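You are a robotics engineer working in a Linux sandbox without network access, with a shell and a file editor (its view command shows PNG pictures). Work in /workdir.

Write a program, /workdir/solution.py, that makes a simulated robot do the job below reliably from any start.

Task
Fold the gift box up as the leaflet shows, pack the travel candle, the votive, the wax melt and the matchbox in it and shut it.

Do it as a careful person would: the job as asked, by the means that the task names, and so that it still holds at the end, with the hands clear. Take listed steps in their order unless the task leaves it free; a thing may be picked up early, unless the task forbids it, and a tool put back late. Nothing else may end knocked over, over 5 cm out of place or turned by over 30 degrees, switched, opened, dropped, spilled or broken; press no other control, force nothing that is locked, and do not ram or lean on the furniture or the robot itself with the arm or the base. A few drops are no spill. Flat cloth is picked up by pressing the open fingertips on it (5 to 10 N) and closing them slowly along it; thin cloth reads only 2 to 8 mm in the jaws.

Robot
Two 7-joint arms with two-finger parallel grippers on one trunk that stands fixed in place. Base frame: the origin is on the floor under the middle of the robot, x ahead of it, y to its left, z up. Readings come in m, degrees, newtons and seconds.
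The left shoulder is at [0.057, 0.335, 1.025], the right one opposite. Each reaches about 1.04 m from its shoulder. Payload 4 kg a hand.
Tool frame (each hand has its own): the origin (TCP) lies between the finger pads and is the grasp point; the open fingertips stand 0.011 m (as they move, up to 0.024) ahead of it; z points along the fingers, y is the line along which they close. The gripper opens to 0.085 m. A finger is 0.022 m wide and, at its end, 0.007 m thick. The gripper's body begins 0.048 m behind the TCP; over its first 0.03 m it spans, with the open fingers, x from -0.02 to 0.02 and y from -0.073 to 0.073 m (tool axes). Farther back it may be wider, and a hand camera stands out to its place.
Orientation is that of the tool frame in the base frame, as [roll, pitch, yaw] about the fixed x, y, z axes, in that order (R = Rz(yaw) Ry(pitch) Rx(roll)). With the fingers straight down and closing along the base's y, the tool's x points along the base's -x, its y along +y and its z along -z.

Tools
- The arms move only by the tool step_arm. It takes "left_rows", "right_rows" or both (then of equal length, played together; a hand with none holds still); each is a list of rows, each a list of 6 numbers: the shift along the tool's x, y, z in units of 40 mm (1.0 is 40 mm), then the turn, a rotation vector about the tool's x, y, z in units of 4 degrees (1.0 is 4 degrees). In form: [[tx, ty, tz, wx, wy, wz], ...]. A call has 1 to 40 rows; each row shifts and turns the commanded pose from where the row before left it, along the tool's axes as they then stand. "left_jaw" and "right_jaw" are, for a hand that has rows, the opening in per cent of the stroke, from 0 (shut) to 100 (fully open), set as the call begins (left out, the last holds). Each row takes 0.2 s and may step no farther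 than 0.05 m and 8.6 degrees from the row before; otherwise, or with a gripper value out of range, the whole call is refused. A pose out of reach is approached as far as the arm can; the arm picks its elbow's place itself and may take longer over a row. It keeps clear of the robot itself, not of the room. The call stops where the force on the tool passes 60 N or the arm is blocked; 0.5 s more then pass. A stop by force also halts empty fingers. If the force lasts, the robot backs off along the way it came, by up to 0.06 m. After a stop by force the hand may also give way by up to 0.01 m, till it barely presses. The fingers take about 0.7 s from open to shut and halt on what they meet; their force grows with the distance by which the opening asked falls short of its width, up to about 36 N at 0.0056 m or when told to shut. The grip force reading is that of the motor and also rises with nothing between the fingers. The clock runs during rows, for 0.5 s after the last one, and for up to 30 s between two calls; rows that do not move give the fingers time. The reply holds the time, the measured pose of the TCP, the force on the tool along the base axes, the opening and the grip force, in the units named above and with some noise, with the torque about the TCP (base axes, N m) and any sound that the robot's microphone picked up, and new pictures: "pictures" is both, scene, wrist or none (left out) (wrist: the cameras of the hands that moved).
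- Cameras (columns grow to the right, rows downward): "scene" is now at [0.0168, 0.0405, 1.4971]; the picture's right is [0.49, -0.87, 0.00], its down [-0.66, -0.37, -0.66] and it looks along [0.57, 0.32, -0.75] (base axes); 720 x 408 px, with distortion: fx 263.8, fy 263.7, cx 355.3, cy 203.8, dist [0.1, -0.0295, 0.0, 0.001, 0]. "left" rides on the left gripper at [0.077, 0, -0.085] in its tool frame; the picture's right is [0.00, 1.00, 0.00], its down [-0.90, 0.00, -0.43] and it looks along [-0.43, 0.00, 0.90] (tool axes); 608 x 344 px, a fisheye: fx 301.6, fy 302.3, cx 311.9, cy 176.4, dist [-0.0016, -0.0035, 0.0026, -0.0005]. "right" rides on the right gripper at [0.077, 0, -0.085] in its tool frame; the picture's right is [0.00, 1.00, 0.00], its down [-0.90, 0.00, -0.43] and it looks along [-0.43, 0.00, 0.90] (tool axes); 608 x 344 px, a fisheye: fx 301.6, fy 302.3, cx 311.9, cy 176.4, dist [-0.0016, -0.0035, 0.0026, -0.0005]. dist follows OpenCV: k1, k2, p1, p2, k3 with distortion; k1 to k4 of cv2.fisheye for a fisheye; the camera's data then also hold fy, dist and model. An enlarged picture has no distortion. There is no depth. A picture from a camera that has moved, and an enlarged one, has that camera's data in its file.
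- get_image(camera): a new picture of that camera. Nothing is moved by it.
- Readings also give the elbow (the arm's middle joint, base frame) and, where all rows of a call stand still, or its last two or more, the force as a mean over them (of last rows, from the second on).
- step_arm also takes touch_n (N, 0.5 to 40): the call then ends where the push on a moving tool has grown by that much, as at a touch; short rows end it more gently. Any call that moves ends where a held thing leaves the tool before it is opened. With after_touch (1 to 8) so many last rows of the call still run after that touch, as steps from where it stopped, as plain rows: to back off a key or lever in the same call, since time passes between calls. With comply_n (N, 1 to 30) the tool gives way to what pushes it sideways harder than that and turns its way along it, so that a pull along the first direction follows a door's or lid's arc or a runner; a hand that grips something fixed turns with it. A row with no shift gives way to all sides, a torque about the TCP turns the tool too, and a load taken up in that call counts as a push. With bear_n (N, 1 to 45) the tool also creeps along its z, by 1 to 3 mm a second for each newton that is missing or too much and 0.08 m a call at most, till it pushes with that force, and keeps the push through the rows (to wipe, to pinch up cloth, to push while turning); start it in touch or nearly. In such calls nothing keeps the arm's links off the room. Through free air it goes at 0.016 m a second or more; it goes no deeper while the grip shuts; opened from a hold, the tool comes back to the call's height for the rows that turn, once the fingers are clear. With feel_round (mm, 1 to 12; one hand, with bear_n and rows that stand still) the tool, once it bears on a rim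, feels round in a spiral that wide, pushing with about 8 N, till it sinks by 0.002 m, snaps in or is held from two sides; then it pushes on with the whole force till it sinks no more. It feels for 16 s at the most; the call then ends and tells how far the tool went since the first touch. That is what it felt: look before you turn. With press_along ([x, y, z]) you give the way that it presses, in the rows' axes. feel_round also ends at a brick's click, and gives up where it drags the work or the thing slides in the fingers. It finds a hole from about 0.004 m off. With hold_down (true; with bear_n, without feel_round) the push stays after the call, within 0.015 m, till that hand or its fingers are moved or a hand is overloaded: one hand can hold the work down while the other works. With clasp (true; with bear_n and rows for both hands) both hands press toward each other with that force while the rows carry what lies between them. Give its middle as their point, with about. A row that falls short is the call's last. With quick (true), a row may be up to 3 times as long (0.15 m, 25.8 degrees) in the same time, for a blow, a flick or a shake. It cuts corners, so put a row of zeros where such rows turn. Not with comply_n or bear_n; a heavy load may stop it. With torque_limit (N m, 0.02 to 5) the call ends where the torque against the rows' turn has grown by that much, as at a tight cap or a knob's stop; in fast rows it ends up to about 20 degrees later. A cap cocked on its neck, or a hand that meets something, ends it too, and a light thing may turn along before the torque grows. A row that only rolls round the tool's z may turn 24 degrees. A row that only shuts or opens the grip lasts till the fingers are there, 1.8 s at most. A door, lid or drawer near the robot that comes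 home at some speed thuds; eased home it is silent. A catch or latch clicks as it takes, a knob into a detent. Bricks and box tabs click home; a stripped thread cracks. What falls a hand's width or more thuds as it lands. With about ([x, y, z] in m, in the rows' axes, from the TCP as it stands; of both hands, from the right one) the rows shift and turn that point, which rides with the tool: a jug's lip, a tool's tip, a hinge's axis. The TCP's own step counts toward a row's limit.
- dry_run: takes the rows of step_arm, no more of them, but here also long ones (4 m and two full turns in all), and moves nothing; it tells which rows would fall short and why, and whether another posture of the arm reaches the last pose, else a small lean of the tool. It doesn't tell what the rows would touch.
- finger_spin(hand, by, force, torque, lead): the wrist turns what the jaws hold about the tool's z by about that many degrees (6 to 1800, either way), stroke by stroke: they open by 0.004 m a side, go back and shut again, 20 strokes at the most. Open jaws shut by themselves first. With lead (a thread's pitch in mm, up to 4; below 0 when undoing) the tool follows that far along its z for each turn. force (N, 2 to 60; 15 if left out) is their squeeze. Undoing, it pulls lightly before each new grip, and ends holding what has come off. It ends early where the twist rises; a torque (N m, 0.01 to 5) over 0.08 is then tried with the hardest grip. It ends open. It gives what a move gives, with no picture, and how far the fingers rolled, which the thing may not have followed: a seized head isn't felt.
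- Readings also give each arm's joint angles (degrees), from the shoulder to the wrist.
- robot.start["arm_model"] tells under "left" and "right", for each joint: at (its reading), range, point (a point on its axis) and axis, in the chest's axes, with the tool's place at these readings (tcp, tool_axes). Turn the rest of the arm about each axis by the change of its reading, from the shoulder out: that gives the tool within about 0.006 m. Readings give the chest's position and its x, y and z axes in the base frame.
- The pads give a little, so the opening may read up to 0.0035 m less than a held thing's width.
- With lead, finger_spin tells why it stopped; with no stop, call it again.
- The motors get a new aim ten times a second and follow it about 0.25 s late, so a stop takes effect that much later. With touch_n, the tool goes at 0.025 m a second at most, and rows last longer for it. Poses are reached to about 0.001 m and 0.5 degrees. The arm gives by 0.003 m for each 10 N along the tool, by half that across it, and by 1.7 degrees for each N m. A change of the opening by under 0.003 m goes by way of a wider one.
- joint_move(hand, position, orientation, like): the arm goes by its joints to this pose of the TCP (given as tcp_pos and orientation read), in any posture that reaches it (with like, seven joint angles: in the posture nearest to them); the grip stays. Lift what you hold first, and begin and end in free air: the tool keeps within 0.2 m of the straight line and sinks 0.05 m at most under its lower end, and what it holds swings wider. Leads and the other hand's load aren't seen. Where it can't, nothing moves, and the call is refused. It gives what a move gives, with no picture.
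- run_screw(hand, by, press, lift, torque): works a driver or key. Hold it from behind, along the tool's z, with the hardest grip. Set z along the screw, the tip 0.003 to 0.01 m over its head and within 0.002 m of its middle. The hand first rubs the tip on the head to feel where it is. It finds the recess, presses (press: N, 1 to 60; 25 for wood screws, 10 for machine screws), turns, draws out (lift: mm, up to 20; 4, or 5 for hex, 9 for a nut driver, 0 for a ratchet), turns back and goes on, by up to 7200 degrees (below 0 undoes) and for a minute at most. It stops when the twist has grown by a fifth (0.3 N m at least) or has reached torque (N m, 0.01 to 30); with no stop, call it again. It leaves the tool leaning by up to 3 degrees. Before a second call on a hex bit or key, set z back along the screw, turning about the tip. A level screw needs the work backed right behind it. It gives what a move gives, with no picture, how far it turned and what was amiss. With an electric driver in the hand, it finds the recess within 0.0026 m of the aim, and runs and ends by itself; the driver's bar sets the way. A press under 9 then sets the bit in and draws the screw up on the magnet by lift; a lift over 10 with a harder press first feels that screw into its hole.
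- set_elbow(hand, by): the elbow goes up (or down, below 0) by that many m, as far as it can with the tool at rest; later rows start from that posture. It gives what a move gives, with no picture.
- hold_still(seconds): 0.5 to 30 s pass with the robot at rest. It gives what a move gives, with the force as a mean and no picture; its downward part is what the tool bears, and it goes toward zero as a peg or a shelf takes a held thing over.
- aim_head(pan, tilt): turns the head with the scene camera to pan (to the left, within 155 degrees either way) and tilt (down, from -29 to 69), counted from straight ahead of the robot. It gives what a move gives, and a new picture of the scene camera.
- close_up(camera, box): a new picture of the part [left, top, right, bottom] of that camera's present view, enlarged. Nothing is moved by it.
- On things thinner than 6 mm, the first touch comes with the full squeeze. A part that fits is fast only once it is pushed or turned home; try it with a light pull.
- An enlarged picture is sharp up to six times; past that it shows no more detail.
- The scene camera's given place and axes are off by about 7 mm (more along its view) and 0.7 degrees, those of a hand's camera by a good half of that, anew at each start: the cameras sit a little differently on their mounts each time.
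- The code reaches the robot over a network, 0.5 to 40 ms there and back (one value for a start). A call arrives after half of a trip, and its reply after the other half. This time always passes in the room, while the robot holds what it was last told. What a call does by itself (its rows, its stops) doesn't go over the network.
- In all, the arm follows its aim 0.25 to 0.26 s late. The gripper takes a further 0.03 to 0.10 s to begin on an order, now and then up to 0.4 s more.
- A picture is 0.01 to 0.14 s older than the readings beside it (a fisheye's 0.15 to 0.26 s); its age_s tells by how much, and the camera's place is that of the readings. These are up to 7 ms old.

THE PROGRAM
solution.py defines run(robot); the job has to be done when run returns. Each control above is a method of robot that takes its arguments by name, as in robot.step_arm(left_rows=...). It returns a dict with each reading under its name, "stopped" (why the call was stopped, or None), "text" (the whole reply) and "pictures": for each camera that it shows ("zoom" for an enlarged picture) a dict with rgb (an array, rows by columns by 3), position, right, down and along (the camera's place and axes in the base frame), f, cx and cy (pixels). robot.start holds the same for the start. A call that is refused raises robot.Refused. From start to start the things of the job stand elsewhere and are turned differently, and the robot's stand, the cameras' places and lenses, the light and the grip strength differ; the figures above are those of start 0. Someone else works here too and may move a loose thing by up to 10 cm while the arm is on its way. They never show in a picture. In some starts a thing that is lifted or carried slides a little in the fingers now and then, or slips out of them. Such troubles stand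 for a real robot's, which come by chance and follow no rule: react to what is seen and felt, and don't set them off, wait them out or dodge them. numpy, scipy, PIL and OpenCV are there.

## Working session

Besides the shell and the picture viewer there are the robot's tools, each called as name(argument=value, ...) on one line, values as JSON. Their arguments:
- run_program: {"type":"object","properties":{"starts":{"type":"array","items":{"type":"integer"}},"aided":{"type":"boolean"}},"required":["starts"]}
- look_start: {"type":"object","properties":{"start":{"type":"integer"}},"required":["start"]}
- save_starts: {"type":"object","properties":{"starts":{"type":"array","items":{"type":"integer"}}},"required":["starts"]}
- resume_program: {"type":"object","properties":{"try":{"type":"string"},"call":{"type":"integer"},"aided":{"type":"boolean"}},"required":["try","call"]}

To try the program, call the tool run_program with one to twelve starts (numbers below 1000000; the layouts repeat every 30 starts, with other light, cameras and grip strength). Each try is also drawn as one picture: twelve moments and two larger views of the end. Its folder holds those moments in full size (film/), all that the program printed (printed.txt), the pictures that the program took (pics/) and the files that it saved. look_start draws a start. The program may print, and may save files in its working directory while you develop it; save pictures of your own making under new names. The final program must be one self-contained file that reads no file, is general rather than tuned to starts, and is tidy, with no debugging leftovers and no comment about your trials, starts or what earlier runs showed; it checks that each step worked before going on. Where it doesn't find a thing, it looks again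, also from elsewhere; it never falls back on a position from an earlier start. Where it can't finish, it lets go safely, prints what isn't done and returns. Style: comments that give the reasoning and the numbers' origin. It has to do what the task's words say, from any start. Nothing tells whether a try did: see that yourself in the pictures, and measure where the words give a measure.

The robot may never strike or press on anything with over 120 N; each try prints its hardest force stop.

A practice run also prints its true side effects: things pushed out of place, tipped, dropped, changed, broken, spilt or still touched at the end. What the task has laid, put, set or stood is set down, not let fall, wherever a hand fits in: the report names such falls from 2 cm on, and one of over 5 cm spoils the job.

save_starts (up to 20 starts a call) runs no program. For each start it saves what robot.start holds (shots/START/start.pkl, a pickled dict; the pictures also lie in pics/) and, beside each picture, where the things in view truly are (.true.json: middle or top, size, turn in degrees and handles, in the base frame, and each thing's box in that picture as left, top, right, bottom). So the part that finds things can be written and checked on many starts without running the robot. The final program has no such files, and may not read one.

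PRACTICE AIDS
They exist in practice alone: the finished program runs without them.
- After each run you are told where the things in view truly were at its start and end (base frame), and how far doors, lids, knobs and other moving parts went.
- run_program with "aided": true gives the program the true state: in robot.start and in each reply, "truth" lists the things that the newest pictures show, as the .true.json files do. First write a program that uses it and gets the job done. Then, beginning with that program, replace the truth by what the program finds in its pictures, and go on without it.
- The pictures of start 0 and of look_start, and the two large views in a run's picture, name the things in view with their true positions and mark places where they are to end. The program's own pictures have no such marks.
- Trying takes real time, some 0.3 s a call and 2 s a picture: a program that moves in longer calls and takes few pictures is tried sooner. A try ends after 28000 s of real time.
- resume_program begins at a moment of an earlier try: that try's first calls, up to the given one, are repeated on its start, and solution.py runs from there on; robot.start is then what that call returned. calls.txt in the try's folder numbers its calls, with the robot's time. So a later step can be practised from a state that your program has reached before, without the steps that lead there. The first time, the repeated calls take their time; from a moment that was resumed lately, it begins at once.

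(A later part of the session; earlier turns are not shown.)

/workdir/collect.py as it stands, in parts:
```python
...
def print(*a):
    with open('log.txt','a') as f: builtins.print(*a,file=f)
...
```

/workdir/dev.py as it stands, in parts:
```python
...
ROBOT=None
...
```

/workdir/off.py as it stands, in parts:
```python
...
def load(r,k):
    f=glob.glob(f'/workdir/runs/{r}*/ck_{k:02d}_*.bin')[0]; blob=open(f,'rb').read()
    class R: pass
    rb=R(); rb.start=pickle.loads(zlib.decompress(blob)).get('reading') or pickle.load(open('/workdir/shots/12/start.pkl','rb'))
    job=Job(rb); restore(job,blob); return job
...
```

resume_program(try="055_start60", call=164, aided=true)

```text
start 60: the program ran to its end; ended at 422 s after 129 calls; force stops 0; side effects: none; picture: runs/060_start60/film.png
truly, at the start (base frame, m): gift box middle [0.604, 0.075, 0.741], turned -58.0 degrees; travel candle middle [0.481, 0.241, 0.753], turned 29.0 degrees; gift box inside top [0.606, 0.075, 0.743], turned -58.0 degrees; votive middle [0.729, -0.093, 0.754], turned 173.0 degrees; wax melt middle [0.65, 0.29, 0.749], turned 33.0 degrees; matchbox middle [0.821, 0.021, 0.748], turned 115.0 degrees; gift box right front ear middle [0.582, -0.044, 0.741], turned to 0.0 degrees (shut 90.0, open 0.0); gift box inner wall middle [0.5, 0.009, 0.741], turned to 0.0 degrees (shut 90.0, open 0.0); gift box wall top middle [0.517, 0.02, 0.741], turned to 0.0 degrees (shut 90.0, open 0.0); gift box front wall middle [0.535, 0.031, 0.741], turned to -0.0 degrees (shut 90.0, open 0.0); gift box left back ear middle [0.626, 0.193, 0.741], turned to 0.0 degrees (shut 90.0, open 0.0); gift box right side middle [0.651, -0.001, 0.741], turned to 0.0 degrees (shut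 90.0, open 0.0); gift box left side middle [0.557, 0.15, 0.741], turned to 0.0 degrees (shut 90.0, open 0.0); leaflet middle [0.802, 0.427, 0.873], turned -47.0 degrees; gift box left lid wing middle [0.698, 0.227, 0.741], turned to 0.0 degrees (shut 90.0, open 0.0); gift box left front ear middle [0.488, 0.106, 0.741], turned to 0.0 degrees (shut 90.0, open 0.0)
truly, at the end (base frame, m): gift box middle [0.503, 0.178, 0.741], turned -150.0 degrees; travel candle middle [0.561, 0.365, 0.753], turned 29.0 degrees; gift box inside top [0.504, 0.176, 0.743], turned -150.0 degrees; votive middle [0.729, -0.093, 0.754], turned 173.0 degrees; wax melt middle [0.65, 0.29, 0.749], turned 33.0 degrees; matchbox middle [0.821, 0.021, 0.748], turned 115.0 degrees; gift box lid flap middle [0.565, 0.071, 0.892], turned to 1.2 degrees (shut 90.0, open 0.0); gift box lid middle [0.556, 0.087, 0.822], turned to 32.5 degrees (shut 90.0, open 0.0); gift box wall top middle [0.472, 0.23, 0.777], turned to 90.7 degrees (shut 90.0, open 0.0); gift box right lid wing middle [0.487, 0.046, 0.825], turned to 0.0 degrees (shut 90.0, open 0.0); gift box inner wall middle [0.474, 0.227, 0.759], turned to 88.1 degrees (shut 90.0, open 0.0); gift box left side middle [0.565, 0.214, 0.759], turned to 89.1 degrees (shut 90.0, open 0.0); gift box front wall middle [0.471, 0.233, 0.759], turned to 89.1 degrees (shut 90.0, open 0.0); gift box left front ear middle [0.516, 0.256, 0.759], turned to 89.4 degrees (shut 90.0, open 0.0); gift box left lid wing middle [0.625, 0.126, 0.825], turned to 0.0 degrees (shut 90.0, open 0.0); gift box left back ear middle [0.578, 0.152, 0.759], turned to 93.6 degrees (shut 90.0, open 0.0)
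truly, parts that move: gift box right front ear turns from 90 (shut) to 0 (open) degrees: 0 at the start, 0 to 99.6 on the way, 89.4 at the end; gift box inner wall turns from 90 (shut) to 0 (open) degrees: 0 at the start, 0 to 109.5 on the way, 88.1 at the end; gift box wall top turns from 90 (shut) to 0 (open) degrees: 0 at the start, 0 to 97.8 on the way, 90.7 at the end; gift box front wall turns from 90 (shut) to 0 (open) degrees: -0 at the start, -0 to 91.2 on the way, 89.1 at the end; gift box left back ear turns from 90 (shut) to 0 (open) degrees: 0 at the start, 0 to 93.6 on the way, 93.6 at the end; gift box right side turns from 90 (shut) to 0 (open) degrees: 0 at the start, 0 to 90.8 on the way, 89.1 at the end; gift box left side turns from 90 (shut) to 0 (open) degrees: 0 at the start, 0 to 90.8 on the way, 89.1 at the end; gift box left lid wing turns from 90 (shut) to 0 (open) degrees: 0 at the start, 0 to 0 on the way, 0 at the end
```

```bash
cd /workdir && ./L 60 0 v | cut -d' ' -f3- | cut -c1-170 | tail -n +12
```

```text
lift_edge:1042 L[-0.1 -150.1 -0.1]F[1 -9 4] R[-0.6 28.3 7.4]F[1 -0 28] w0,0 base=0 front=0 top=-0 inner=-0 LS=85 RS=82 LFE=91 RFE=93 box [0.1 -0.2] -0.0
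lift_edge:1048 L[-0.6 -124.2 33.2]F[0 -4 2] R[-0.7 28.2 7.4]F[1 2 29] w0,0 base=0 front=5 top=54 inner=15 LS=85 RS=82 LFE=91 RFE=93 box [0.2 2.1] -0.0
work:1239 L[-0.5 -154.9 3.1]F[-1 -0 -0] R[-0.7 28.2 7.4]F[1 3 29] w0,0 base=0 front=1 top=24 inner=4 LS=85 RS=82 LFE=91 RFE=93 box [0.2 2.1] -0.0
work:1243 L[-0.8 -47.8 39.8]F[0 -2 4] R[-0.8 28.1 7.4]F[1 2 28] w0,0 base=0 front=91 top=72 inner=16 LS=85 RS=85 LFE=98 RFE=100 box [0.2 2.1] -0.0
work:1244 L[-0.7 -44.4 39.4]F[1 1 6] R[-0.8 28.1 7.4]F[1 1 29] w0,0 base=0 front=85 top=81 inner=13 LS=86 RS=85 LFE=92 RFE=94 box [0.2 2.1] -0.0
work:1247 L[-0.2 -50.5 6.6]F[-1 1 4] R[-0.8 28.1 7.4]F[-0 1 30] w31,0 base=0 front=91 top=98 inner=41 LS=91 RS=91 LFE=94 RFE=94 box [0.2 2.1] -0.0
STOP stopped in row 4 (left hand: the held thing left the tool; the commanded pose is now the measured one
press:773 L[1 -50 2.8]F[-0 3 3] R[-0.4 28.9 7.4]F[1 2 28] w31,0 base=0 front=90 top=98 inner=41 LS=91 RS=91 LFE=92 RFE=92 box [-0.3 1.2] -0.0
press:773 L[1 -50 2.8]F[-0 3 3] R[-0.4 28.9 7.4]F[1 2 28] w31,0 base=0 front=90 top=98 inner=41 LS=91 RS=91 LFE=92 RFE=92 box [-0.3 1.2] -0.0
work:1249 L[0.7 -54.4 2.7]F[1 4 1] R[-0.3 28.7 7.4]F[0 3 28] w24,0 base=0 front=88 top=97 inner=58 LS=90 RS=90 LFE=89 RFE=89 box [-0.3 1.2] -0.0
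work:1250 L[0.5 -61.3 2.8]F[0 3 1] R[-0.4 28.3 7.4]F[0 2 28] w9,0 base=0 front=90 top=71 inner=110 LS=87 RS=87 LFE=90 RFE=90 box [-0.3 1.2] -0.0
work:1252 L[-27.3 -61.4 8.6]F[1 2 -0] R[-0.1 28.9 7.4]F[0 1 27] w13,0 base=0 front=89 top=80 inner=99 LS=88 RS=88 LFE=89 RFE=89 box [-0.8 0.3] -0.0
work:1253 L[-28.2 -60.9 8.2]F[-0 4 -0] R[-0.1 28.8 7.4]F[0 1 28] w9,0 base=0 front=89 top=80 inner=100 LS=88 RS=88 LFE=89 RFE=89 box [-0.8 0.3] -0.0
release:1026 L[-29.1 -60.8 8]F[-0 0 -0] R[7.3 32.5 48.6]F[-1 0 0] w9,0 base=0 front=90 top=80 inner=100 LS=88 RS=88 LFE=89 RFE=89 box [-0.4 -1] -0.0
release:1026 L[-29 -60.7 8]F[-0 1 0] R[6.3 32.8 69.6]F[0 0 0] w9,0 base=0 front=90 top=80 inner=100 LS=88 RS=88 LFE=89 RFE=89 box [-0.4 -1] -0.0
travel:930 L[-29 -60.8 8]F[1 -1 -0] R[48.7 -57.3 64.6]F[1 1 -0] w9,0 base=0 front=90 top=80 inner=100 LS=88 RS=88 LFE=89 RFE=89 box [-0.4 -1] -0.0
elbow right
heard: click, click
press_home:1265 L[-29.1 -60.8 7.9]F[-0 0 -0] R[49.5 -56.9 41.8]F[0 1 1] w9,0 base=0 front=90 top=80 inner=100 LS=88 RS=88 LFE=89 RFE=89 box [-0.4 -1] -0.0
press:773 L[-29.1 -60.8 7.9]F[-1 -0 0] R[49.7 -57 41.3]F[0 0 14] w9,0 base=0 front=90 top=80 inner=100 LS=88 RS=88 LFE=89 RFE=89 box [-0.4 -1] -0.0
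press:773 L[-29 -60.8 7.9]F[-1 0 -0] R[49.7 -56.9 41]F[1 0 29] w9,0 base=0 front=90 top=84 inner=97 LS=88 RS=88 LFE=90 RFE=90 box [-0.4 -1] -0.0
press:773 L[-29.1 -60.9 7.8]F[-2 0 -0] R[49.7 -56.6 39.9]F[3 1 42] w9,0 base=-1 front=90 top=92 inner=89 LS=89 RS=89 LFE=90 RFE=90 box [-0.4 -1] -0.0
press_home:1268 L[-29 -60.8 8.1]F[0 0 -1] R[60.7 -51.1 45.3]F[0 0 -1] w9,0 base=0 front=90 top=92 inner=89 LS=89 RS=89 LFE=90 RFE=90 box [-0.4 -1] -0.0
press_home:1268 L[-29.1 -60.8 7.9]F[-1 1 0] R[60.7 -51.1 80.3]F[0 0 0] w9,0 base=0 front=90 top=92 inner=89 LS=89 RS=89 LFE=90 RFE=90 box [-0.4 -1] -0.0
work:1255 L[-29 -60.8 8.7]F[-0 0 0] R[60.7 -51.5 80]F[-0 -0 -0] w30,0 base=0 front=89 top=91 inner=88 LS=89 RS=89 LFE=89 RFE=89 box [-0.4 -1] -0.0
work:1256 L[-29.3 -61.5 67.6]F[-1 -1 0] R[60.7 -51.5 80]F[-0 -0 -0] w30,0 base=0 front=89 top=91 inner=88 LS=89 RS=89 LFE=89 RFE=89 box [-0.4 -1] -0.0
look3 0.94 at [504 176 210] err [1 -1.1] -0.2 front=82/89 top=86/91 inner=92/88 LS=88 LFE=89 LBE=93 RS=88 RFE=89 RBE=97/91
STEP 7 fold_next raise the back wall
elbow right
elbow left
elbow right
look3 preview 0.96 at [504 175 210] err [0.2 -1.1] -0.1 front=84/89 top=87/91 inner=92/88 LS=87 LFE=89 LBE=93 RS=88 RFE=89 RBE=97/91
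look1 1.00 at [504 175 210] err [0.6 -1.4] 0.1 front=84/89 top=87/91 inner=92/88 LS=87 LFE=89 LBE=93 RS=88 RFE=89 RBE=97/91
hold 0.7s worker right cam 90 margin 16 holder [-21.4 0.1 2.9] [-7.4 19 30.5] [-1.3 -1 22.6]
lift_edge:1039 L[-21.6 1.1 2.8]F[1 0 30] R[-0.9 261.2 7.2]F[0 0 -1] w0,0 base=0 back=0 lid=-0? flap=-0 RW=0? LBE=94 RBE=91? box [0.2 -1.1] -0.1
lift_edge:1040 L[-20.8 0.6 2.8]F[2 -0 30] R[1 260.5 -0.2]F[-0 -1 -0] w0,0 base=0 back=0 lid=-0? flap=-0 RW=0? LBE=94 RBE=91? box [-0.6 -0.6] -0.1
lift_edge:1041 L[-20.9 0.6 2.8]F[2 -0 29] R[0.3 256.1 -0.3]F[-1 0 2] w0,0 base=0 back=0 lid=-0? flap=-0 RW=0? LBE=94 RBE=91? box [-0.6 -0.6] -0.1
lift_edge:1042 L[-20.9 0.6 2.8]F[2 -0 29] R[0.7 254.5 -0.2]F[0 4 2] w0,0 base=0 back=0 lid=-0? flap=-0 RW=0? LBE=94 RBE=91? box [-0.6 -0.6] -0.1
lift_edge:1048 L[-21.2 1.8 2.8]F[3 -0 29] R[0.8 206.4 111.5]F[-1 4 2] w0,0 base=0 back=7 lid=-0? flap=2 RW=0? LBE=94 RBE=91? box [-0.3 -2] -0.1
work:1321 L[-21.3 1.7 2.8]F[2 -0 31] R[-0.4 264.4 43.5]F[1 -0 0] w0,0 base=0 back=0 lid=-0? flap=1 RW=0? LBE=94 RBE=91? box [-0.3 -2] -0.1
work:1323 L[-20.7 1.2 2.8]F[3 -0 29] R[1.2 112.5 7.3]F[-1 -0 -0] w0,0 base=0 back=7 lid=72 flap=1? RW=0 LBE=94 RBE=91 box [-1.1 -1.5] -0.1
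work:1324 L[-20.7 0.8 2.7]F[2 -1 30] R[0.4 110.4 7.6]F[1 6 1] w0,0 base=0 back=8 lid=72 flap=1? LW=0 RW=0? LBE=94 RBE=91 box [-1.1 -1.5] -0.1
work:1327 L[-20.8 0.7 2.7]F[2 -0 30] R[0.3 106.6 15.5]F[0 8 -0] w0,0 base=0 back=21 lid=70 flap=1? LW=0? RW=0? LBE=94 RBE=91 box [-1.1 -1.5] -0.1
work:1327 L[-20.9 0.6 2.7]F[1 -1 30] R[0.3 98.3 25.9]F[2 6 2] w0,0 base=0 back=41 lid=66 flap=1? LW=0? RW=0? LBE=94 RBE=91 box [-1.1 -1.5] -0.1
work:1327 L[-20.9 0.5 2.7]F[0 -2 30] R[0.3 88.7 32.4]F[0 4 2] w0,0 base=0 back=58 lid=60 flap=1? LW=0? RW=0? LBE=94 RBE=91 box [-1.1 -1.5] -0.1
work:1327 L[-21 0.4 2.7]F[3 -1 30] R[0.1 82 35.5]F[-0 3 -0] w0,0 base=0 back=70 lid=54 flap=1? LW=0? RW=0? LBE=94 RBE=91 box [-1.1 -1.5] -0.1
work:1327 L[-21 0.4 2.7]F[1 -2 30] R[0 96.2 25.9]F[-1 3 2] w0,0 base=0 back=50 lid=46 flap=1? LW=0? RW=0? LBE=94 RBE=91 box [-1.1 -1.5] -0.1
work:1328 L[-21 0.4 2.7]F[2 -1 29] R[1.6 127.6 18.8]F[0 0 -0] w0,0 base=0 back=31 lid=38 flap=1? LW=0? RW=0 LBE=94 RBE=91? box [-1.1 -1.5] -0.1
work:1331 L[-21 0.4 2.7]F[1 -1 28] R[-0.3 120.2 7.1]F[-0 -1 0] w0,0 base=0 back=27 lid=44 flap=1? LW=0? RW=0? LBE=94 RBE=91 box [-1.1 -1.5] -0.1
work:1331 L[-21.1 0.5 2.7]F[1 0 29] R[-1.5 99 7.6]F[1 -0 1] w0,0 base=0 back=36 lid=44 flap=1? LW=0? RW=0? LBE=94 RBE=91 box [-1.1 -1.5] -0.1
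work:1331 L[-21.1 0.5 2.7]F[1 -2 30] R[-1.1 95.5 13.3]F[0 1 0] w0,0 base=0 back=44 lid=39 flap=1? LW=0? RW=0? LBE=94 RBE=91 box [-1.1 -1.5] -0.1
work:1331 L[-21.1 0.5 2.7]F[1 -1 30] R[-1 89.8 17.5]F[-1 1 -2] w0,0 base=0 back=56 lid=39 flap=1? LW=0? RW=0? LBE=94 RBE=91 box [-1.1 -1.5] -0.1
work:1331 L[-21.1 0.5 2.7]F[1 -1 30] R[-1 83.5 21.2]F[0 4 -3] w0,0 base=0 back=70 lid=38 flap=1? LW=0? RW=0? LBE=94 RBE=91 box [-1.1 -1.5] -0.1
work:1331 L[-21.1 0.5 2.8]F[1 -1 29] R[-1 77.9 22.9]F[0 3 -2] w0,0 base=0 back=82 lid=38 flap=1? LW=0? RW=0? LBE=94 RBE=91 box [-1.1 -1.5] -0.1
work:1332 L[-20.6 1.2 2.8]F[1 -2 30] R[-0.6 74.3 23.3]F[2 7 0] w0,0 base=0 back=91 lid=26 flap=1? LW=0? RW=0? LBE=94 RBE=93 box [-1.6 -2.3] -0.1
work:1333 L[-20.8 1.2 2.8]F[1 -1 30] R[0.3 192.2 104.8]F[-0 -1 -0] w0,0 base=0 back=43 lid=26? flap=1 LW=0? RW=0? LBE=94 RBE=93? box [-1.6 -2.3] -0.1
look3 0.91 at [503 177 210] err [-0.8 -0.3] -0.1 front=85/89 top=87/91 inner=92/88 back=42 lid=33 LS=86/89 LFE=89 LBE=93 RS=88 RFE=89 RBE=97/93
STEP 8 fold_next lay the lid back
right hand out of reach, approached as far as the arm can: row 17 (row 17: joint 7 at its end (1 is at the shoulder; short by 0.002 m and 4.0 degrees
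FAILED Blocked('a pose was out of reach' move:743 < travel:930 < take_hold:1982 < fold_next:2006 < run:2130
```

```bash
cd /workdir && ls -t pics | head -40; ls; cat src/20_*
```

```text
m.png
o.png
m0.png
m1.png
B
L
M
collect.py
colours.py
dev.py
e.py
e1.py
e2.py
e3.py
e4.py
e5.py
e6.py
e7.py
ed.py
full.py
kin.py
lib.py
lint.py
mont.py
off.py
pics
runs
shots
solution.py
src
start0
t1.py
t10.py
t11.py
t12.py
t2.py
t3.py
t4.py
t5.py
t6.py
t7.py
t8.py
t9.py
top.py
vis.py
x1.py
x2.py
x3.py
# ---------------------------------------------------------------------------------------------
# The arms: reach and bulk
# ---------------------------------------------------------------------------------------------

# Link lengths from robot.start["arm_model"]. The right arm is the left one's mirror image.
SHOULDER = vec(60, 335, 1025)
UPPER_ARM, FOREARM, WRIST_TO_TCP = 421.0, 314.5, 309.5
MIRROR = {"left": vec(1, 1, 1), "right": vec(1, -1, 1)}
# The joints' ranges, less 10 to 20 degrees at the stops, at the straight elbow and at the
# straight wrist: near those the controller swings the elbow out.
JOINT_LOW = vec(-120, 8, -165, 20, -165, 16, -163)
JOINT_HIGH = vec(120, 115, 165, 138, 165, 112, 163)

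# The hand as spheres (x, y, z, radius) in the tool frame, measured in the scene camera's close-ups.
HAND_BODY = np.array([
    (0, 0, -75, 37), (0, 0, -110, 42), (0, 0, -150, 48), (0, 0, -195, 48), (0, 0, -240, 50),
    (-30, 0, -100, 28), (79, 0, -94, 26), (50, 0, -105, 24), (48, 25, -150, 34),
    (48, -25, -150, 34)], float)
FINGER_SPHERES = 4  # the first spheres of an arm, which are meant to touch the work


def hand_spheres(opening):
    half, tip = opening / 2, tip_length(opening)
    links = [(half + 3, tip - 12, 11), (half + 3, tip - 30, 13), (0.6 * half + 18, -34, 18),
             (0.3 * half + 39, -58, 22), (40, -80, 22)]
    fingers = [(0, side * y, z, radius) for y, z, radius in links for side in (1, -1)]
    return np.vstack([fingers, HAND_BODY])


def joint_angles(hand, tcp, axes):
    """The joints and the elbow's place for tool poses, with the elbow up as the controller has it."""
    mirror = MIRROR[hand]
    axes = axes * np.outer(mirror, mirror)
    wrist = tcp * mirror - axes[:, :, 2] * WRIST_TO_TCP
    span = np.linalg.norm(wrist - SHOULDER, axis=1, keepdims=True)
    out = (wrist - SHOULDER) / span
    up = UP - out * out[:, 2:]
    foot = np.minimum((UPPER_ARM ** 2 - FOREARM ** 2 + span ** 2) / (2 * span), UPPER_ARM)
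    rise = np.sqrt(np.maximum(UPPER_ARM ** 2 - foot ** 2, 0))
    elbow = SHOULDER + out * foot + up / np.linalg.norm(up, axis=1, keepdims=True) * rise
    angles, link_axes = [], np.eye(3)[None]
    for link in (elbow - SHOULDER, wrist - elbow, axes[:, :, 2]):
        d = (link[:, None] @ link_axes)[:, 0]
        roll = azimuth(d)
        bend = np.degrees(np.arctan2(np.hypot(d[:, 0], d[:, 1]), d[:, 2]))
        link_axes = link_axes @ turn_about(UP, roll) @ turn_about(EY, bend)
        angles += [roll, bend]
    angles.append(wrap(azimuth((axes[:, None, :, 0] @ link_axes)[:, 0]) - 180))
    return np.stack(angles, 1), elbow * mirror


def arm_spheres(hand, tcp, axes, opening, elbow):
    """Spheres round the hand, forearm and upper arm, for each of the tool poses."""
    hand_model = hand_spheres(opening)
    wrist = tcp - axes[:, :, 2] * WRIST_TO_TCP
    shoulder = SHOULDER * MIRROR[hand]
    links = [wrist + t * (elbow - wrist) for t in np.linspace(0, 1, 6)]
    links += [elbow + t * (shoulder - elbow) for t in (0.2, 0.4, 0.6)]
    centres = np.concatenate([tcp[:, None] + hand_model[:, :3] @ axes.transpose(0, 2, 1),
                              np.stack(links, 1)], 1)
    # The links are 92 mm thick; the rest allows for the elbow's own choice of place.
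    radii = np.r_[hand_model[:, 3], 58, 58, 60, 63, 66, 70, 64, 58, 56]
    return np.concatenate([centres, np.broadcast_to(radii[:, None], (len(tcp), len(radii), 1))], 2)


def postures(hand, poses, opening=0.0):
    """For stances: the degrees to spare in the tightest joint, the spheres and the joints."""
    tcp, axes = tool_pose(np.atleast_2d(poses), opening)
    joints, elbow = joint_angles(hand, tcp, axes)
    spare = np.minimum(joints - JOINT_LOW, JOINT_HIGH - joints).min(1)
    return spare, arm_spheres(hand, tcp, axes, opening, elbow), joints


def unwound(hand, pose, last_joint=None):
    """The same stance, with the camera's azimuth counted as the wrist's last joint turns."""
    tcp, axes = tool_pose(pose[None], 0)
    if last_joint is None:
        last_joint = joint_angles(hand, tcp, axes)[0][0, 6]
    wrist = tcp[0] - axes[0, :, 2] * WRIST_TO_TCP
    near = azimuth(wrist - SHOULDER * MIRROR[hand]) - last_joint * MIRROR[hand][1]
    return np.r_[pose[:5], near + wrap(pose[5] - near)]


def sphere_gap(spheres, others):
    """For each set of spheres, the least gap to the other spheres."""
    others = others.reshape(-1, 4)
    gaps = (cdist(spheres[..., :3].reshape(-1, 3), others[:, :3]) - others[:, 3]).min(1)
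    return (gaps.reshape(spheres.shape[:-1]) - spheres[..., 3]).min(-1)


def point_gap(spheres, tree):
    """For each set of spheres, the least gap to a cloud of points; wide gaps count as 60 mm."""
    distance = tree.query(spheres[..., :3], distance_upper_bound=130)[0]
    return np.minimum(distance - spheres[..., 3], 60).min(-1)
```

```bash
cd /workdir && grep -rl leaflet --include=*.py . | head; ls runs | head -8; ls runs/001*/ runs/001*/pics | head -30; tail -n 12 runs/060_start60/calls.txt | cut -c1-200; ls runs/060_start60
```

```text
./src/90_job.py
./src/10_geometry.py
./src/40_vision.py
./solution.py
./runs/048_start62/solution.py
./runs/055_start62/solution.py
./runs/039_start12/solution.py
./runs/053_start61/solution.py
./runs/039_start20/solution.py
./runs/055_start60/solution.py
003_start3
004_start3
005_start1
006_start1
007_start1
008_start1
009_start1
010_start1
282 407.0 s close_up
283 408.6 s step_arm
284 408.6 s close_up
285 412.1 s step_arm
286 412.1 s close_up
287 413.6 s step_arm
288 414.3 s step_arm
289 414.3 s get_image
290 414.4 s get_image
291 414.5 s close_up
292 420.2 s step_arm
293 421.6 s step_arm
calls.txt
ck_07_231.bin
ck_08_291.bin
ck_99_292.bin
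film
film.png
log.txt
pics
printed.txt
solution.py
views.pklls: cannot access 'runs/001*/': No such file or directory
ls: cannot access 'runs/001*/pics': No such file or directory
```

```bash
cd /workdir && cat > x1.py <<'EOF'
def EXPERIMENT(job):
    r=ROBOT
    r.aim_head(pan=29,tilt=35)
    r.get_image(camera='scene')
EOF
python3 - <<'EOF'
import json
d=json.load(open('/workdir/start0/pics/000_scene.json')); print(d.keys())
import glob
print(glob.glob('/workdir/shots/0/*'), glob.glob('/workdir/shots/0/pics/*'))
t=json.load(open(glob.glob('/workdir/shots/0/pics/*scene.true.json')[0]))
tt=t['things'] if isinstance(t,dict) and 'things' in t else t
print([x for x in tt if 'leaflet' in x['name']])
EOF
ls runs/003_start3/pics runs/004_start3/pics | head -40
```

```text
dict_keys(['position', 'right', 'down', 'along', 'f', 'cx', 'cy', 'fy', 'dist', 'model', 'age_s'])
['/workdir/shots/0/start.pkl', '/workdir/shots/0/pics'] ['/workdir/shots/0/pics/000_scene.png', '/workdir/shots/0/pics/000_left.json', '/workdir/shots/0/pics/000_left.png', '/workdir/shots/0/pics/000_scene.json', '/workdir/shots/0/pics/000_scene.true.json', '/workdir/shots/0/pics/000_right.true.json', '/workdir/shots/0/pics/000_right.png', '/workdir/shots/0/pics/000_left.true.json', '/workdir/shots/0/pics/000_right.json']
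[]
runs/003_start3/pics:
000_left.json
000_left.png
000_right.json
000_right.png
000_scene.json
000_scene.png
001_zoom.json
001_zoom.png
002_zoom.json
002_zoom.png
003_zoom.json
003_zoom.png
004_zoom.json
004_zoom.png

runs/004_start3/pics:
000_left.json
000_left.png
000_right.json
000_right.png
000_scene.json
000_scene.png
002_scene.json
002_scene.png
003_zoom.json
003_zoom.png
004_zoom.json
004_zoom.png
005_zoom.json
005_zoom.png
006_zoom.json
006_zoom.png
007_zoom.json
007_zoom.png
008_left.json
008_left.png
008_scene.json
008_scene.png
009_left.json
```

```bash
cd /workdir && python3 - <<'EOF'
import cv2,numpy as np
ims=[cv2.imread(f'runs/003_start3/pics/00{i}_zoom.png') for i in (1,2,3,4)]
print([i.shape for i in ims])
ims=[cv2.resize(i,(int(i.shape[1]*400/i.shape[0]),400)) for i in ims]
w=max(ims[0].shape[1]+ims[1].shape[1],ims[2].shape[1]+ims[3].shape[1])
rows=[np.hstack(ims[:2]),np.hstack(ims[2:])]
rows=[np.pad(r,((0,0),(0,w-r.shape[1]),(0,0))) for r in rows]
cv2.imwrite('pics/m.png',np.vstack(rows))
EOF
```

```text
[(411, 720, 3), (411, 720, 3), (411, 720, 3), (411, 720, 3)]
```

View /workdir/pics/m.png

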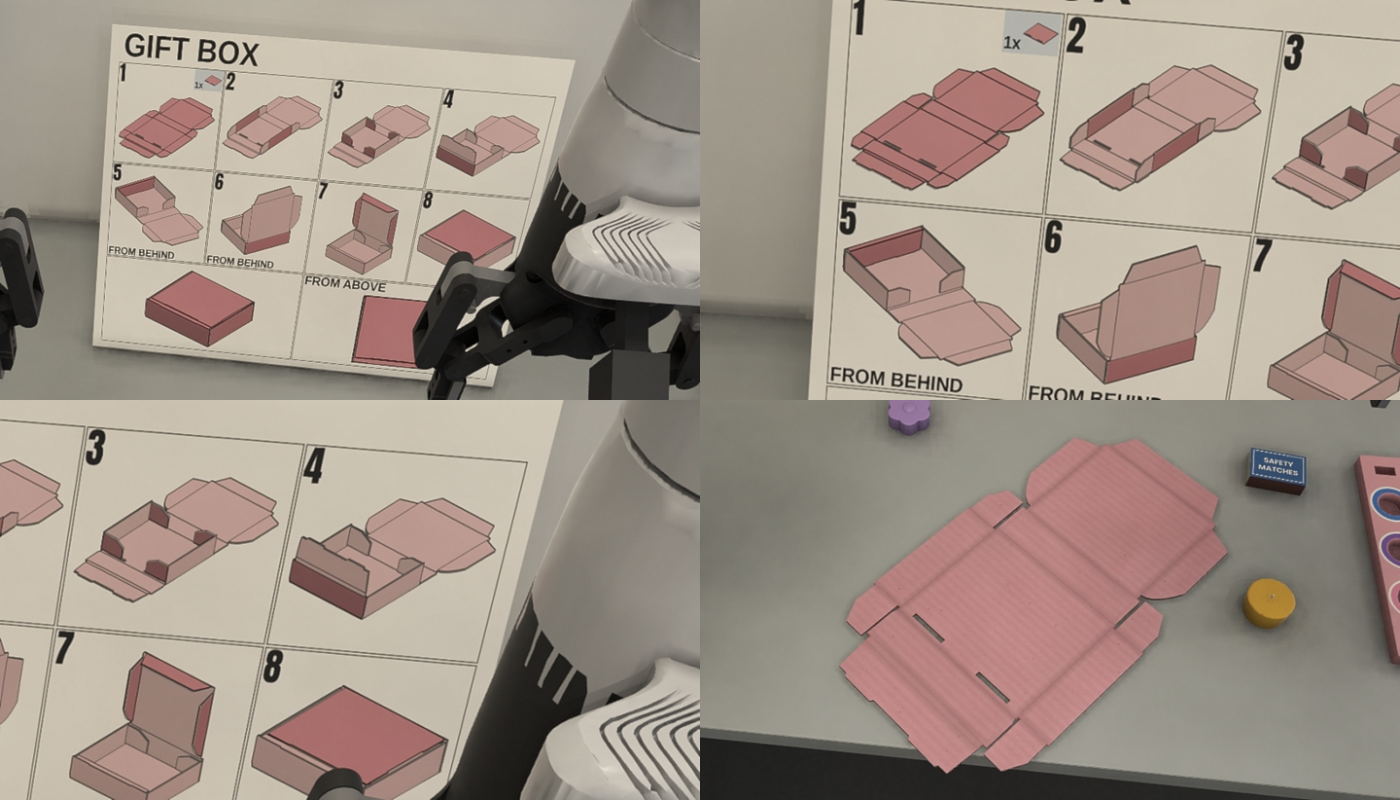

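```bash
cd /workdir && cat off.py && python3 - <<'EOF'
import pickle
s=pickle.load(open('/workdir/shots/0/start.pkl','rb'))
print([j['range'] for j in s['arm_model']['left']['joints']] if 'joints' in s['arm_model']['left'] else s['arm_model']['left'])
EOF
cat src/80_*
```

```text
import sys,glob,pickle,zlib,time,os
os.chdir('/tmp')
exec(''.join(open(f).read()+'\n' for f in sorted(glob.glob('/workdir/src/*.py')))+open('/workdir/dev.py').read())
log=print
def load(r,k):
    f=glob.glob(f'/workdir/runs/{r}*/ck_{k:02d}_*.bin')[0]; blob=open(f,'rb').read()
    class R: pass
    rb=R(); rb.start=pickle.loads(zlib.decompress(blob)).get('reading') or pickle.load(open('/workdir/shots/12/start.pkl','rb'))
    job=Job(rb); restore(job,blob); return job
def topmap(job,frames=(),extra=None):
    sc=job.scene; g=sc.ground; im=np.zeros(g.room.shape+(3,),'uint8'); im[g.room>0]=90; im[g.room>22]=130
    k=3; im=cv2.resize(im,None,fx=k,fy=k,interpolation=cv2.INTER_NEAREST)
    def dots(p,c):
        for q in ((p[:,:2]-g.grid[0,0,:2])/5*k).astype(int): cv2.circle(im,(int(q[1]),int(q[0])),1,c,-1)
    dots(g.points,(200,0,0)); dots(sc.card.points(),(255,150,150))
    for t in sc.things.values(): dots(t.points(),(255,255,0))
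    for f in frames: dots(placed(f,FLAT_OUTLINE),(0,255,0))
    if extra is not None: dots(extra,(0,200,255))
    return im[::-1,::-1][100:900]
def loadviews(r):
    V=pickle.load(open(glob.glob(f'/workdir/runs/{r}*/views.pkl')[0],'rb'))
    return V
def mk(d): return View({**d['pic'],'rgb':cv2.imdecode(d['pic']['rgb'],1)},d['cam'],d['mount'],d['error'].copy(),d['bulk'])
def overlay(v,card):
    im=np.array(v.picture['rgb']).copy(); im[v.hidden]=im[v.hidden]//2+np.array([0,0,80],'uint8')
    e=v.pink^ndimage.binary_erosion(v.pink); im[e]=(0,255,0)
    m,px=v.drawn(card); ch=v.outline_points(card)
    for p,c in zip(px,ch): cv2.circle(im,(int(round(p[0])),int(round(p[1]))),1 if c else 0,(255,255,0) if c else (0,0,255),-1)
    return im
def sheet(ims,cols,w=600):
    ims=[cv2.resize(i,(w,int(w*.567)),interpolation=cv2.INTER_AREA) for i in ims]
    while len(ims)%cols: ims.append(ims[0]*0)
    cv2.imwrite('/workdir/pics/m.png',np.vstack([np.hstack(ims[i:i+cols]) for i in range(0,len(ims),cols)])[...,::-1])
{'at': [-29.69, 40.87, -67.04, 85.08, 37.88, 79.08, 140.56], 'range': [[-175.0, 175.0], [-126.0, 126.0], [-175.0, 175.0], [2.0, 145.0], [-175.0, 175.0], [-117.0, 117.0], [-175.0, 175.0]], 'point': [[0.06, 0.33, -0.1284], [0.0573, 0.3347, 0.0], [0.1738, 0.4084, 0.1591], [0.2908, 0.4722, 0.322], [0.4462, 0.3379, 0.2864], [0.5264, 0.2717, 0.2663], [0.5264, 0.2716, 0.0988]], 'axis': [[0.0, 0.0, -1.0], [-0.4952, 0.8688, 0.0], [0.5685, 0.3241, 0.7561], [0.4117, 0.6836, -0.6026], [0.7584, -0.6237, -0.1894], [0.6352, 0.7723, 0.0004], [0.0003, 0.0003, -1.0]], 'slides': [False, False, False, False, False, False, False], 'tcp': [0.5264, 0.2716, -0.0432], 'tool_axes': [[-1.0, 0.0, -0.0003], [0.0, 1.0, 0.0003], [0.0003, 0.0003, -1.0]]}
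# ---------------------------------------------------------------------------------------------
# Handling the four things
# ---------------------------------------------------------------------------------------------

CARRY = 48.0  # a carried thing's foot clears the walls by 10 mm, and could fall less than 50
GRIP_HEIGHT = 5.0  # the fingertips' height over a gripped thing's foot
# Where each thing goes in the box, in this order. The fingers close across the box, where the walls and the
# neighbours leave each 12.6 mm finger 3 mm to let go. The front 13 mm stay free for the flap.
SLOTS = {"matchbox": (-34, 29.5), "travel candle": (28, 31.5), "wax melt": (29.5, -19), "votive": (-32, -21.5)}


class Handler:
    """Picks things up and sets them down."""

    def __init__(self, scene):
        self.scene, self.arms = scene, scene.arms

    @staticmethod
    def grasps(thing, tilts):
        """Stances that close on the thing's width. A lean across that brings far things within reach."""
        cameras = np.arange(0, 360, 15) if thing.round else thing.heading + vec(0, 180)
        poses = []
        for camera, tilt, side in itertools.product(cameras, tilts, (0, 180)):
            low = GRIP_HEIGHT + 0.6 * HALF_WIDTH * np.sin(np.radians(tilt))
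            past = toward(camera + side) * (low - 0.6 * thing.height) * np.tan(np.radians(tilt))
            poses.append(stance(thing.foot + past + UP * low, camera, tilt, camera + side))
        return np.array(poses)

    def best_grasp(self, thing, hands=HANDS, tilts=(0,)):
        """The margin, hand and stance of the best grasp; of two good ones, that of the nearer arm."""
        planner = self.scene.planner(self.scene.card.changed({"z": self.scene.card["z"] - 8}), without=thing.name)
        nobody = np.zeros((1, 4))
        found = [(*planner.best_stance(hand, self.grasps(thing, tilts), nobody, self.opening(thing)), hand) for hand in hands]
        margin, pose, hand = max(found, key=lambda f: min(f[0], 8) - np.linalg.norm(f[1][:3] - SHOULDER * MIRROR[f[2]]) / 100)
        return margin, hand, pose

    @staticmethod
    def opening(thing):
        return min(thing.width + 24, STROKE)

    def holds(self, hand, thing):
        return abs(self.arms.width(hand) - thing.width) < 8

    def pick(self, name, hand, tilts=(0,)):
        """Grip a thing and lift it. Returns it as gripped and the grasp, or None if it has to be planned anew."""
        scene, arms = self.scene, self.arms
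        for _ in range(3):
            thing = scene.things[name]
            margin, _, grasp = self.best_grasp(thing, [hand], tilts)
            if margin < -4:
                return None
            scene.planner(scene.card).travel({hand: moved(grasp, UP * 60)}, {hand: self.opening(thing)})
            arms.grip(hand, self.opening(thing), wait=1)
            seen = find_thing(scene.view(hand), name, scene.ground, thing.foot, 130, 1.0)
            if seen is None:
                self.find_again(name, hand)
                continue
            scene.things[name] = seen
            if np.linalg.norm(seen.foot - thing.foot) < 15 and (seen.round or abs(wrap(2 * (seen.heading - thing.heading))) < 30):
                break
        else:
            return None
        grasp = moved(grasp, seen.foot - thing.foot)
        if not seen.round:
            turned = wrap(2 * (seen.heading - thing.heading)) / 2
            grasp = stances_placed(vec(*seen.foot, turned), moved(grasp, -seen.foot))
        arms.go(hand, [moved(grasp, UP * 45), moved(grasp, UP * (seen.height + 2))], step=20)
        if arms.go(hand, grasp, step=4, touch_n=5) and arms.tip(hand)[2] > grasp[2] + 3:
            arms.lift(hand)
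            return None
        # Asking for 8 mm less than the width gives the full squeeze.
        arms.move({hand: stance_of(*arms.aim[hand], seen.width - 8)}, {hand: seen.width - 8}, wait=3)
        grasp = arms.stance(hand)
        arms.shift(hand, UP * CARRY, step=12)
        if self.holds(hand, seen):
            del scene.things[name]
            return seen, grasp
        self.find_again(name, hand)
        return None

    def find_again(self, name, hand):
        """Get the hand out of the way and look for a thing all over the table."""
        planner = self.scene.planner(self.scene.card)
        for each in (hand, other(hand)):
            planner.park(each)
            if self.scene.search_things([name]):
                return
        raise Failed(f"lost sight of the {name}")

    def carry(self, hand, thing, grasp, foot, turned):
        """Carry the gripped thing to hang over a place, turned by that much; False if it slipped out."""
        goal = stances_placed(vec(*foot, turned), moved(grasp, -thing.foot))
        load = thing.points((0,)) - grasp[:3]
        self.scene.planner(self.scene.card).travel({hand: moved(goal, UP * (CARRY + thing.foot[2] - foot[2]))}, load={hand: load})
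        return self.holds(hand, thing)

    def set_down(self, hand, thing, grasp, foot, turned):
        """Lower the thing until it stands, and let go. Returns by how much it came to rest too high."""
        arms = self.arms
        goal = stances_placed(vec(*foot, turned), moved(grasp, -thing.foot))
        arms.go(hand, np.r_[goal[:2], arms.stance(hand)[2], goal[3:]])
        arms.go(hand, moved(goal, -UP * 6), step=4, touch_n=3)
        high = arms.stance(hand)[2] - goal[2]
        if high > 12 and self.holds(hand, thing):
            arms.lift(hand, CARRY - high)
            return high
        arms.move({hand: stance_of(*arms.aim[hand], thing.width + 5)}, {hand: thing.width + 5}, wait=3)
        arms.lift(hand, HOVER)
        return 0.0

    def set_aside(self, name, keep_clear):
        """Move a thing to a bare place, away from some points."""
        scene = self.scene
        for _ in range(4):
            thing = scene.things[name]
            _, hand, grasp = self.best_grasp(thing, tilts=(0, 15, 30, 42))
            if self.bare_place(thing, hand, grasp, keep_clear) is None:
                hand = other(hand)
            held = self.pick(name, hand, (0, 15, 30, 42))
            if held is None:
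                continue
            thing, grasp = held
            foot = self.bare_place(thing, hand, grasp, keep_clear)
            if foot is not None and not self.carry(hand, thing, grasp, foot, 0):
                self.find_again(name, hand)
                continue
            place = thing.foot if foot is None else foot
            self.set_down(hand, thing, grasp, place, 0)
            scene.things[name] = Thing(name, place, thing.heading)
            if foot is not None:
                return
        raise Failed(f"could not move the {name} aside")

    def bare_place(self, thing, hand, grasp, keep_clear):
        """The nearest place for a thing with room for the fingers, in easy reach; None if there is none."""
        places = bare_places(self.scene, keep_clear, [t.foot for t in self.scene.things.values() if t.name != thing.name])
        cost = np.linalg.norm(places - thing.foot, axis=1) + np.linalg.norm(places - keep_clear.mean(0), axis=1)
        planner = self.scene.planner(self.scene.card.changed({"z": self.scene.card["z"] - 8}), without=thing.name)
        for place in places[np.argsort(cost)][:150]:
            upright = stance(place + UP * GRIP_HEIGHT, grasp[5])
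            if all(planner.sweep(hand, [pose], self.opening(thing))[0] > 4 for pose in (moved(grasp, place - thing.foot), upright)):
                return place
        return None

    def packing_stance(self, name, hand, camera):
        """The degrees to spare and the stance at a thing's slot, with the camera near that azimuth if it is all one."""
        frame = self.scene.card.frame()
        poses = np.array([stance(placed(frame, (*SLOTS[name], THICK + GRIP_HEIGHT)), frame[3] + side) for side in (90, -90)])
        return max(zip(postures(hand, poses)[0], poses), key=lambda pair: min(pair[0], 15) - abs(wrap(pair[1][5] - camera)) / 90)

    def pack(self, name):
        scene = self.scene
        for _ in range(5):
            thing = scene.things[name]
            hands = [hand for hand in HANDS if self.packing_stance(name, hand, 0)[0] > -4]
            if not hands:
                raise Failed("no arm reaches into the box")
            margin, hand, _ = self.best_grasp(thing, hands)
            if margin < 0:
                self.set_aside(name, scene.card.points())
                continue
            held = self.pick(name, hand)
            if held is None:
                continue
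            thing, grasp = held
            for _ in range(3):
                frame = scene.card.frame()
                foot = placed(frame, (*SLOTS[name], THICK))
                camera = self.packing_stance(name, hand, grasp[5])[1][5]
                if not self.carry(hand, thing, grasp, foot, camera - grasp[5]):
                    break
                self.arms.grip(hand, self.arms.opening[hand], wait=1)
                scene.look([hand, "scene"])
                now = scene.card.frame()
                if np.linalg.norm(now[:2] - frame[:2]) > 15:
                    continue
                foot = placed(now, (*SLOTS[name], THICK))
                if not self.holds(hand, thing):
                    break
                if not self.set_down(hand, thing, grasp, foot, camera + now[3] - frame[3] - grasp[5]):
                    scene.packed[name] = Thing(name, foot, now[3] + 90)
                    return
            else:
                raise Failed(f"the {name} does not go into the box")
            self.find_again(name, hand)
        raise Failed(f"could not pack the {name}")


def bare_places(scene, keep_clear, taken):
    """Places on the table for a thing: 38 mm from its edge, 62 from some points and 90 from other things."""
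    ground = scene.ground
    places = ground.grid[::3, ::3][ground.room[::3, ::3] > 38] * (1, 1, 0) + UP * scene.card["z"]
    places = places[cKDTree(keep_clear[:, :2]).query(places[:, :2])[0] > 62]
    return places[(cdist(places, np.reshape(taken, (-1, 3))) > 90).all(1)]


# ---------------------------------------------------------------------------------------------
# Sliding the box to where both arms can work on it
# ---------------------------------------------------------------------------------------------

FLAT_OUTLINE = np.vstack([along_outline(panel[3], 30) for panel in PANELS.values()])
PIVOT = vec(0, 45, 0)  # the blank's middle
FOOTING = np.vstack([PANELS["base"][3], (0, 150, 0)])
LEAST_MARGIN, GOOD_MARGIN = -4.0, 6.0


def placed_all(frames, points):
    return points @ turn_about(UP, frames[:, 3]).transpose(0, 2, 1) + frames[:, None, :3]


class Stager:
    """Chooses working places and slides the box to them.

    It is slid by a standing side wall. The flat blank can only be drawn along under two fingertips,
    which slip too much to turn it, and is moved no farther than the first fold needs.
    """

    def __init__(self, scene, handler):
        self.scene, self.handler, self.arms = scene, handler, scene.arms
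        points = scene.ground.points
        self.bare = Planner(self.arms, scene.card["z"], points)
        self.fixed = cKDTree(points[points[:, 2] < scene.ground.level + 5, :2])
        self.refusals = {}

    def walls(self):
        """The middles of the standing side walls, 24 mm up: there the fingers clear what is packed."""
        return [vec(sx * (SIDE_HINGE + 4), 0, 24) for sx, name in SIDE_NAME.items() if self.scene.card[f"{name} side"] > 55]

    def supported(self, frames):
        """Whether the base and the lid's middle lie on the table, and the blank is 22 mm from the fixed things."""
        ground = self.scene.ground
        gaps = self.fixed.query(placed_all(frames, FLAT_OUTLINE)[..., :2], distance_upper_bound=50)[0].min(1)
        return (ground.at(ground.room, placed_all(frames, FOOTING)).min(1) >= 15) & (gaps >= 22)

    def margin(self, frame, fold):
        ground = self.scene.ground
        if ground.at(ground.room, placed(frame, fold.low_points())).min(initial=99) < 15:
            return HOPELESS
        return fold.plan(self.bare, frame)[0]

    def serves(self, frame, folds, needed):
        """Whether all the folds have that margin at a frame. One that hasn't is tried first next time."""
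        for fold in sorted(folds, key=lambda fold: -self.refusals.get(fold, 0)):
            if self.margin(frame, fold) < needed:
                self.refusals[fold] = max(self.refusals.values(), default=0) + 1
                return False
        return True

    def candidates(self):
        """Frames for the blank, the likeliest first."""
        ground, here = self.scene.ground, self.scene.card.frame()
        yaws = range(0, 360, 15) if self.walls() else here[3:]
        frames = np.array([(x, y, here[2], yaw) for x in range(350, 680, 25) for y in range(-450, 451, 25) for yaw in yaws], float)
        frames = frames[ground.at(ground.room, frames) > 70]
        frames = frames[self.supported(frames)]
        if not self.walls():
            return frames[np.argsort(np.linalg.norm(frames - here, axis=1))]
        # The arms do best with the blank midway between them, its lid pointing 15 degrees ahead of either side.
        middle = frames[:, :3] + toward(frames[:, 3] + 90) * 50
        askew = np.abs(np.abs(wrap(frames[:, 3] + 90)) - 75)
        cost = np.hypot(middle[:, 0] - 480, 0.7 * middle[:, 1]) + np.minimum(2 * askew, 60) + 0.3 * np.abs(wrap(frames[:, 3] - here[3]))
        return frames[np.argsort(cost)]

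    def slides(self, goal):
        """Ways of frames from here to the goal that keep the blank on the table and off the fixed things."""
        ground, here = self.scene.ground, self.scene.card.frame()
        start, end = (placed(frame, PIVOT) for frame in (here, goal))
        turned = wrap(goal[3] - here[3])
        random = np.random.default_rng(0)
        for trial in range(40):
            aside = np.r_[random.normal(0, 45, 2), 0] * (trial > 2)
            shares = ((0, 1), (0, 0), (1, 1))[trial] if trial < 3 else np.sort(random.uniform(-0.2, 1.2, 2)).clip(0, 1)
            ends = [start + share * (end - start) + aside for share in shares]
            way = sampled([stance(start, 0), stance(ends[0], 0), stance(ends[1], turned), stance(end, turned)], 15, 5)
            yaws = here[3] + way[:, 5]
            frames = np.c_[way[:, :3] - turn_about(UP, yaws) @ PIVOT, yaws]
            edges = placed_all(frames, FLAT_OUTLINE)
            gaps = self.fixed.query(edges[..., :2], distance_upper_bound=50)[0].min(1)
            gone = np.linalg.norm(way[:, :3] - start, axis=1)
            room = ground.at(ground.room, way)
            # The blank may start in touch with something, but must then draw away from it.
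            if (gaps >= np.minimum(gaps[0] - 3 + 0.3 * gone, 18)).all() and room.min() > min(50, room[0] - 5):
                yield frames, edges.reshape(-1, 3)

    def in_the_way(self, swept, working):
        """The things to move: those that the card would meet, and those where the fingers have to work."""
        return [name for name, thing in self.scene.things.items()
                if np.linalg.norm((swept - thing.foot)[:, :2], axis=1).min() < thing.radius + 12
                or np.linalg.norm((working - thing.foot)[:, :2], axis=1).min() < thing.radius + 28]

    def driver(self, frames):
        """The margin, hand and stances that can slide the box along a way."""
        grips = itertools.product(self.walls(), (90, -90)) if self.walls() else itertools.product([UP * THICK], range(0, 360, 90))
        ways = [np.c_[placed_all(frames, point[None])[:, 0], np.zeros((len(frames), 2)), frames[:, 3] + side] for point, side in grips]
        options = [(self.bare.sweep(hand, way[np.r_[:len(way):4, -1]], self.opening())[0], hand, way) for hand in HANDS for way in ways]
        return max(options, key=lambda option: option[0] + min(postures(option[1], option[2][[0, -1]])[0].min(), 40) / 100)

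    def opening(self):
        return 22.0 if self.walls() else STROKE

    def slide_to(self, goal):
        """The hand and stances of a slide, the points swept and the few things in its way; None if there is none."""
        slides = [(way, swept, self.in_the_way(swept, placed(goal, FLAT_OUTLINE))) for way, swept in self.slides(goal)]
        for way, swept, moves in sorted(slides, key=lambda slide: len(slide[2]) + len(slide[0]) / 100)[:3]:
            reach, hand, poses = self.driver(way)
            places = bare_places(self.scene, swept, [t.foot for name, t in self.scene.things.items() if name not in moves])
            if reach > LEAST_MARGIN and len(places) >= 25 * len(moves):
                return hand, poses, swept, moves
        return None

    def working_place(self, folds):
        """The frame that serves the longest run of folds from the first on."""
        here = self.scene.card.frame()
        frames, folds = self.candidates()[:500], folds if self.walls() else folds[:1]
        for needed in (GOOD_MARGIN, 2, LEAST_MARGIN):
            best, count = None, 0
            for frame in [here] * bool(self.supported(here[None])[0]) + list(frames):
                if self.serves(frame, folds[:count + 1], needed) and (frame is here or self.slide_to(frame)):
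                    best, count = frame, count + 1
                    while count < len(folds) and self.serves(frame, [folds[count]], needed):
                        count += 1
                    if count == len(folds):
                        break
            if count:
                return best
        raise Failed("found no place where both arms can work on the box")

    def slide(self, goal):
        scene, arms = self.scene, self.arms
        hand, way, swept, moves = self.slide_to(goal)
        before = scene.card.frame()
        for name in moves:
            self.handler.set_aside(name, np.vstack([swept, scene.card.points()]))
        planner = scene.planner(scene.card)
        park = planner.parking_stance(other(hand), postures(hand, way[::3])[1])
        planner.travel({hand: moved(way[0], UP * HOVER), other(hand): park}, {hand: self.opening()})
        scene.look([hand, "scene"])
        now = scene.card.frame()
        start = stances_placed(vec(*now[:3], now[3] - before[3]), moved(way[0], -before[:3]))
        if np.linalg.norm(start - way[0]) > 15 or self.in_the_way(swept, swept[:1]):
            return
        way = way + np.linspace(1, 0, len(way))[:, None] * (start - way[0])
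        arms.go(hand, [moved(start, UP * 40), moved(start, UP * 18)], step=20)
        if self.walls():
            if not arms.go(hand, start, step=4, touch_n=3):
                arms.go(hand, start, 0, wait=3)
                arms.go(hand, way, step=25, wait=1)
                arms.go(hand, way[-1], self.opening(), wait=2)
        else:
            arms.touch(hand, -UP * 26)
            arms.bear(hand, -UP, 8, wait=3)
            # The card follows by about five sixths.
            way[:, :3] = arms.stance(hand)[:3] + 1.2 * (way[:, :3] - start[:3])
            arms.go(hand, way, step=10, bear_n=8)
        arms.lift(hand, HOVER + 40)
        scene.card = scene.card.changed({"x": goal[0], "y": goal[1], "yaw": goal[3]})
        scene.card = scene.refound([scene.close_up(goal[:3], 400)])
        scene.look([hand, "scene"])

    def stage(self, folds):
        """See to it that the first of these folds can be done. A slide serves as many of them as it can."""
        scene, goal = self.scene, None
        for _ in range(7):
            here = scene.card.frame()
            arrived = goal is not None and np.linalg.norm(placed(here, FLAT_OUTLINE) - placed(goal, FLAT_OUTLINE), axis=1).max() < 12
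            if arrived or self.serves(here, folds[:1], 0):
                for name in self.in_the_way(scene.card.points(), placed(here, folds[0].low_points(45))):
                    self.handler.set_aside(name, np.vstack([scene.card.points(), placed(here, FLAT_OUTLINE)]))
                return
            if goal is None or not self.walls() or self.slide_to(goal) is None:
                goal = self.working_place(folds)
            if (goal != here).any():
                self.slide(goal)
        raise Failed("could not slide the box to a working place")
```

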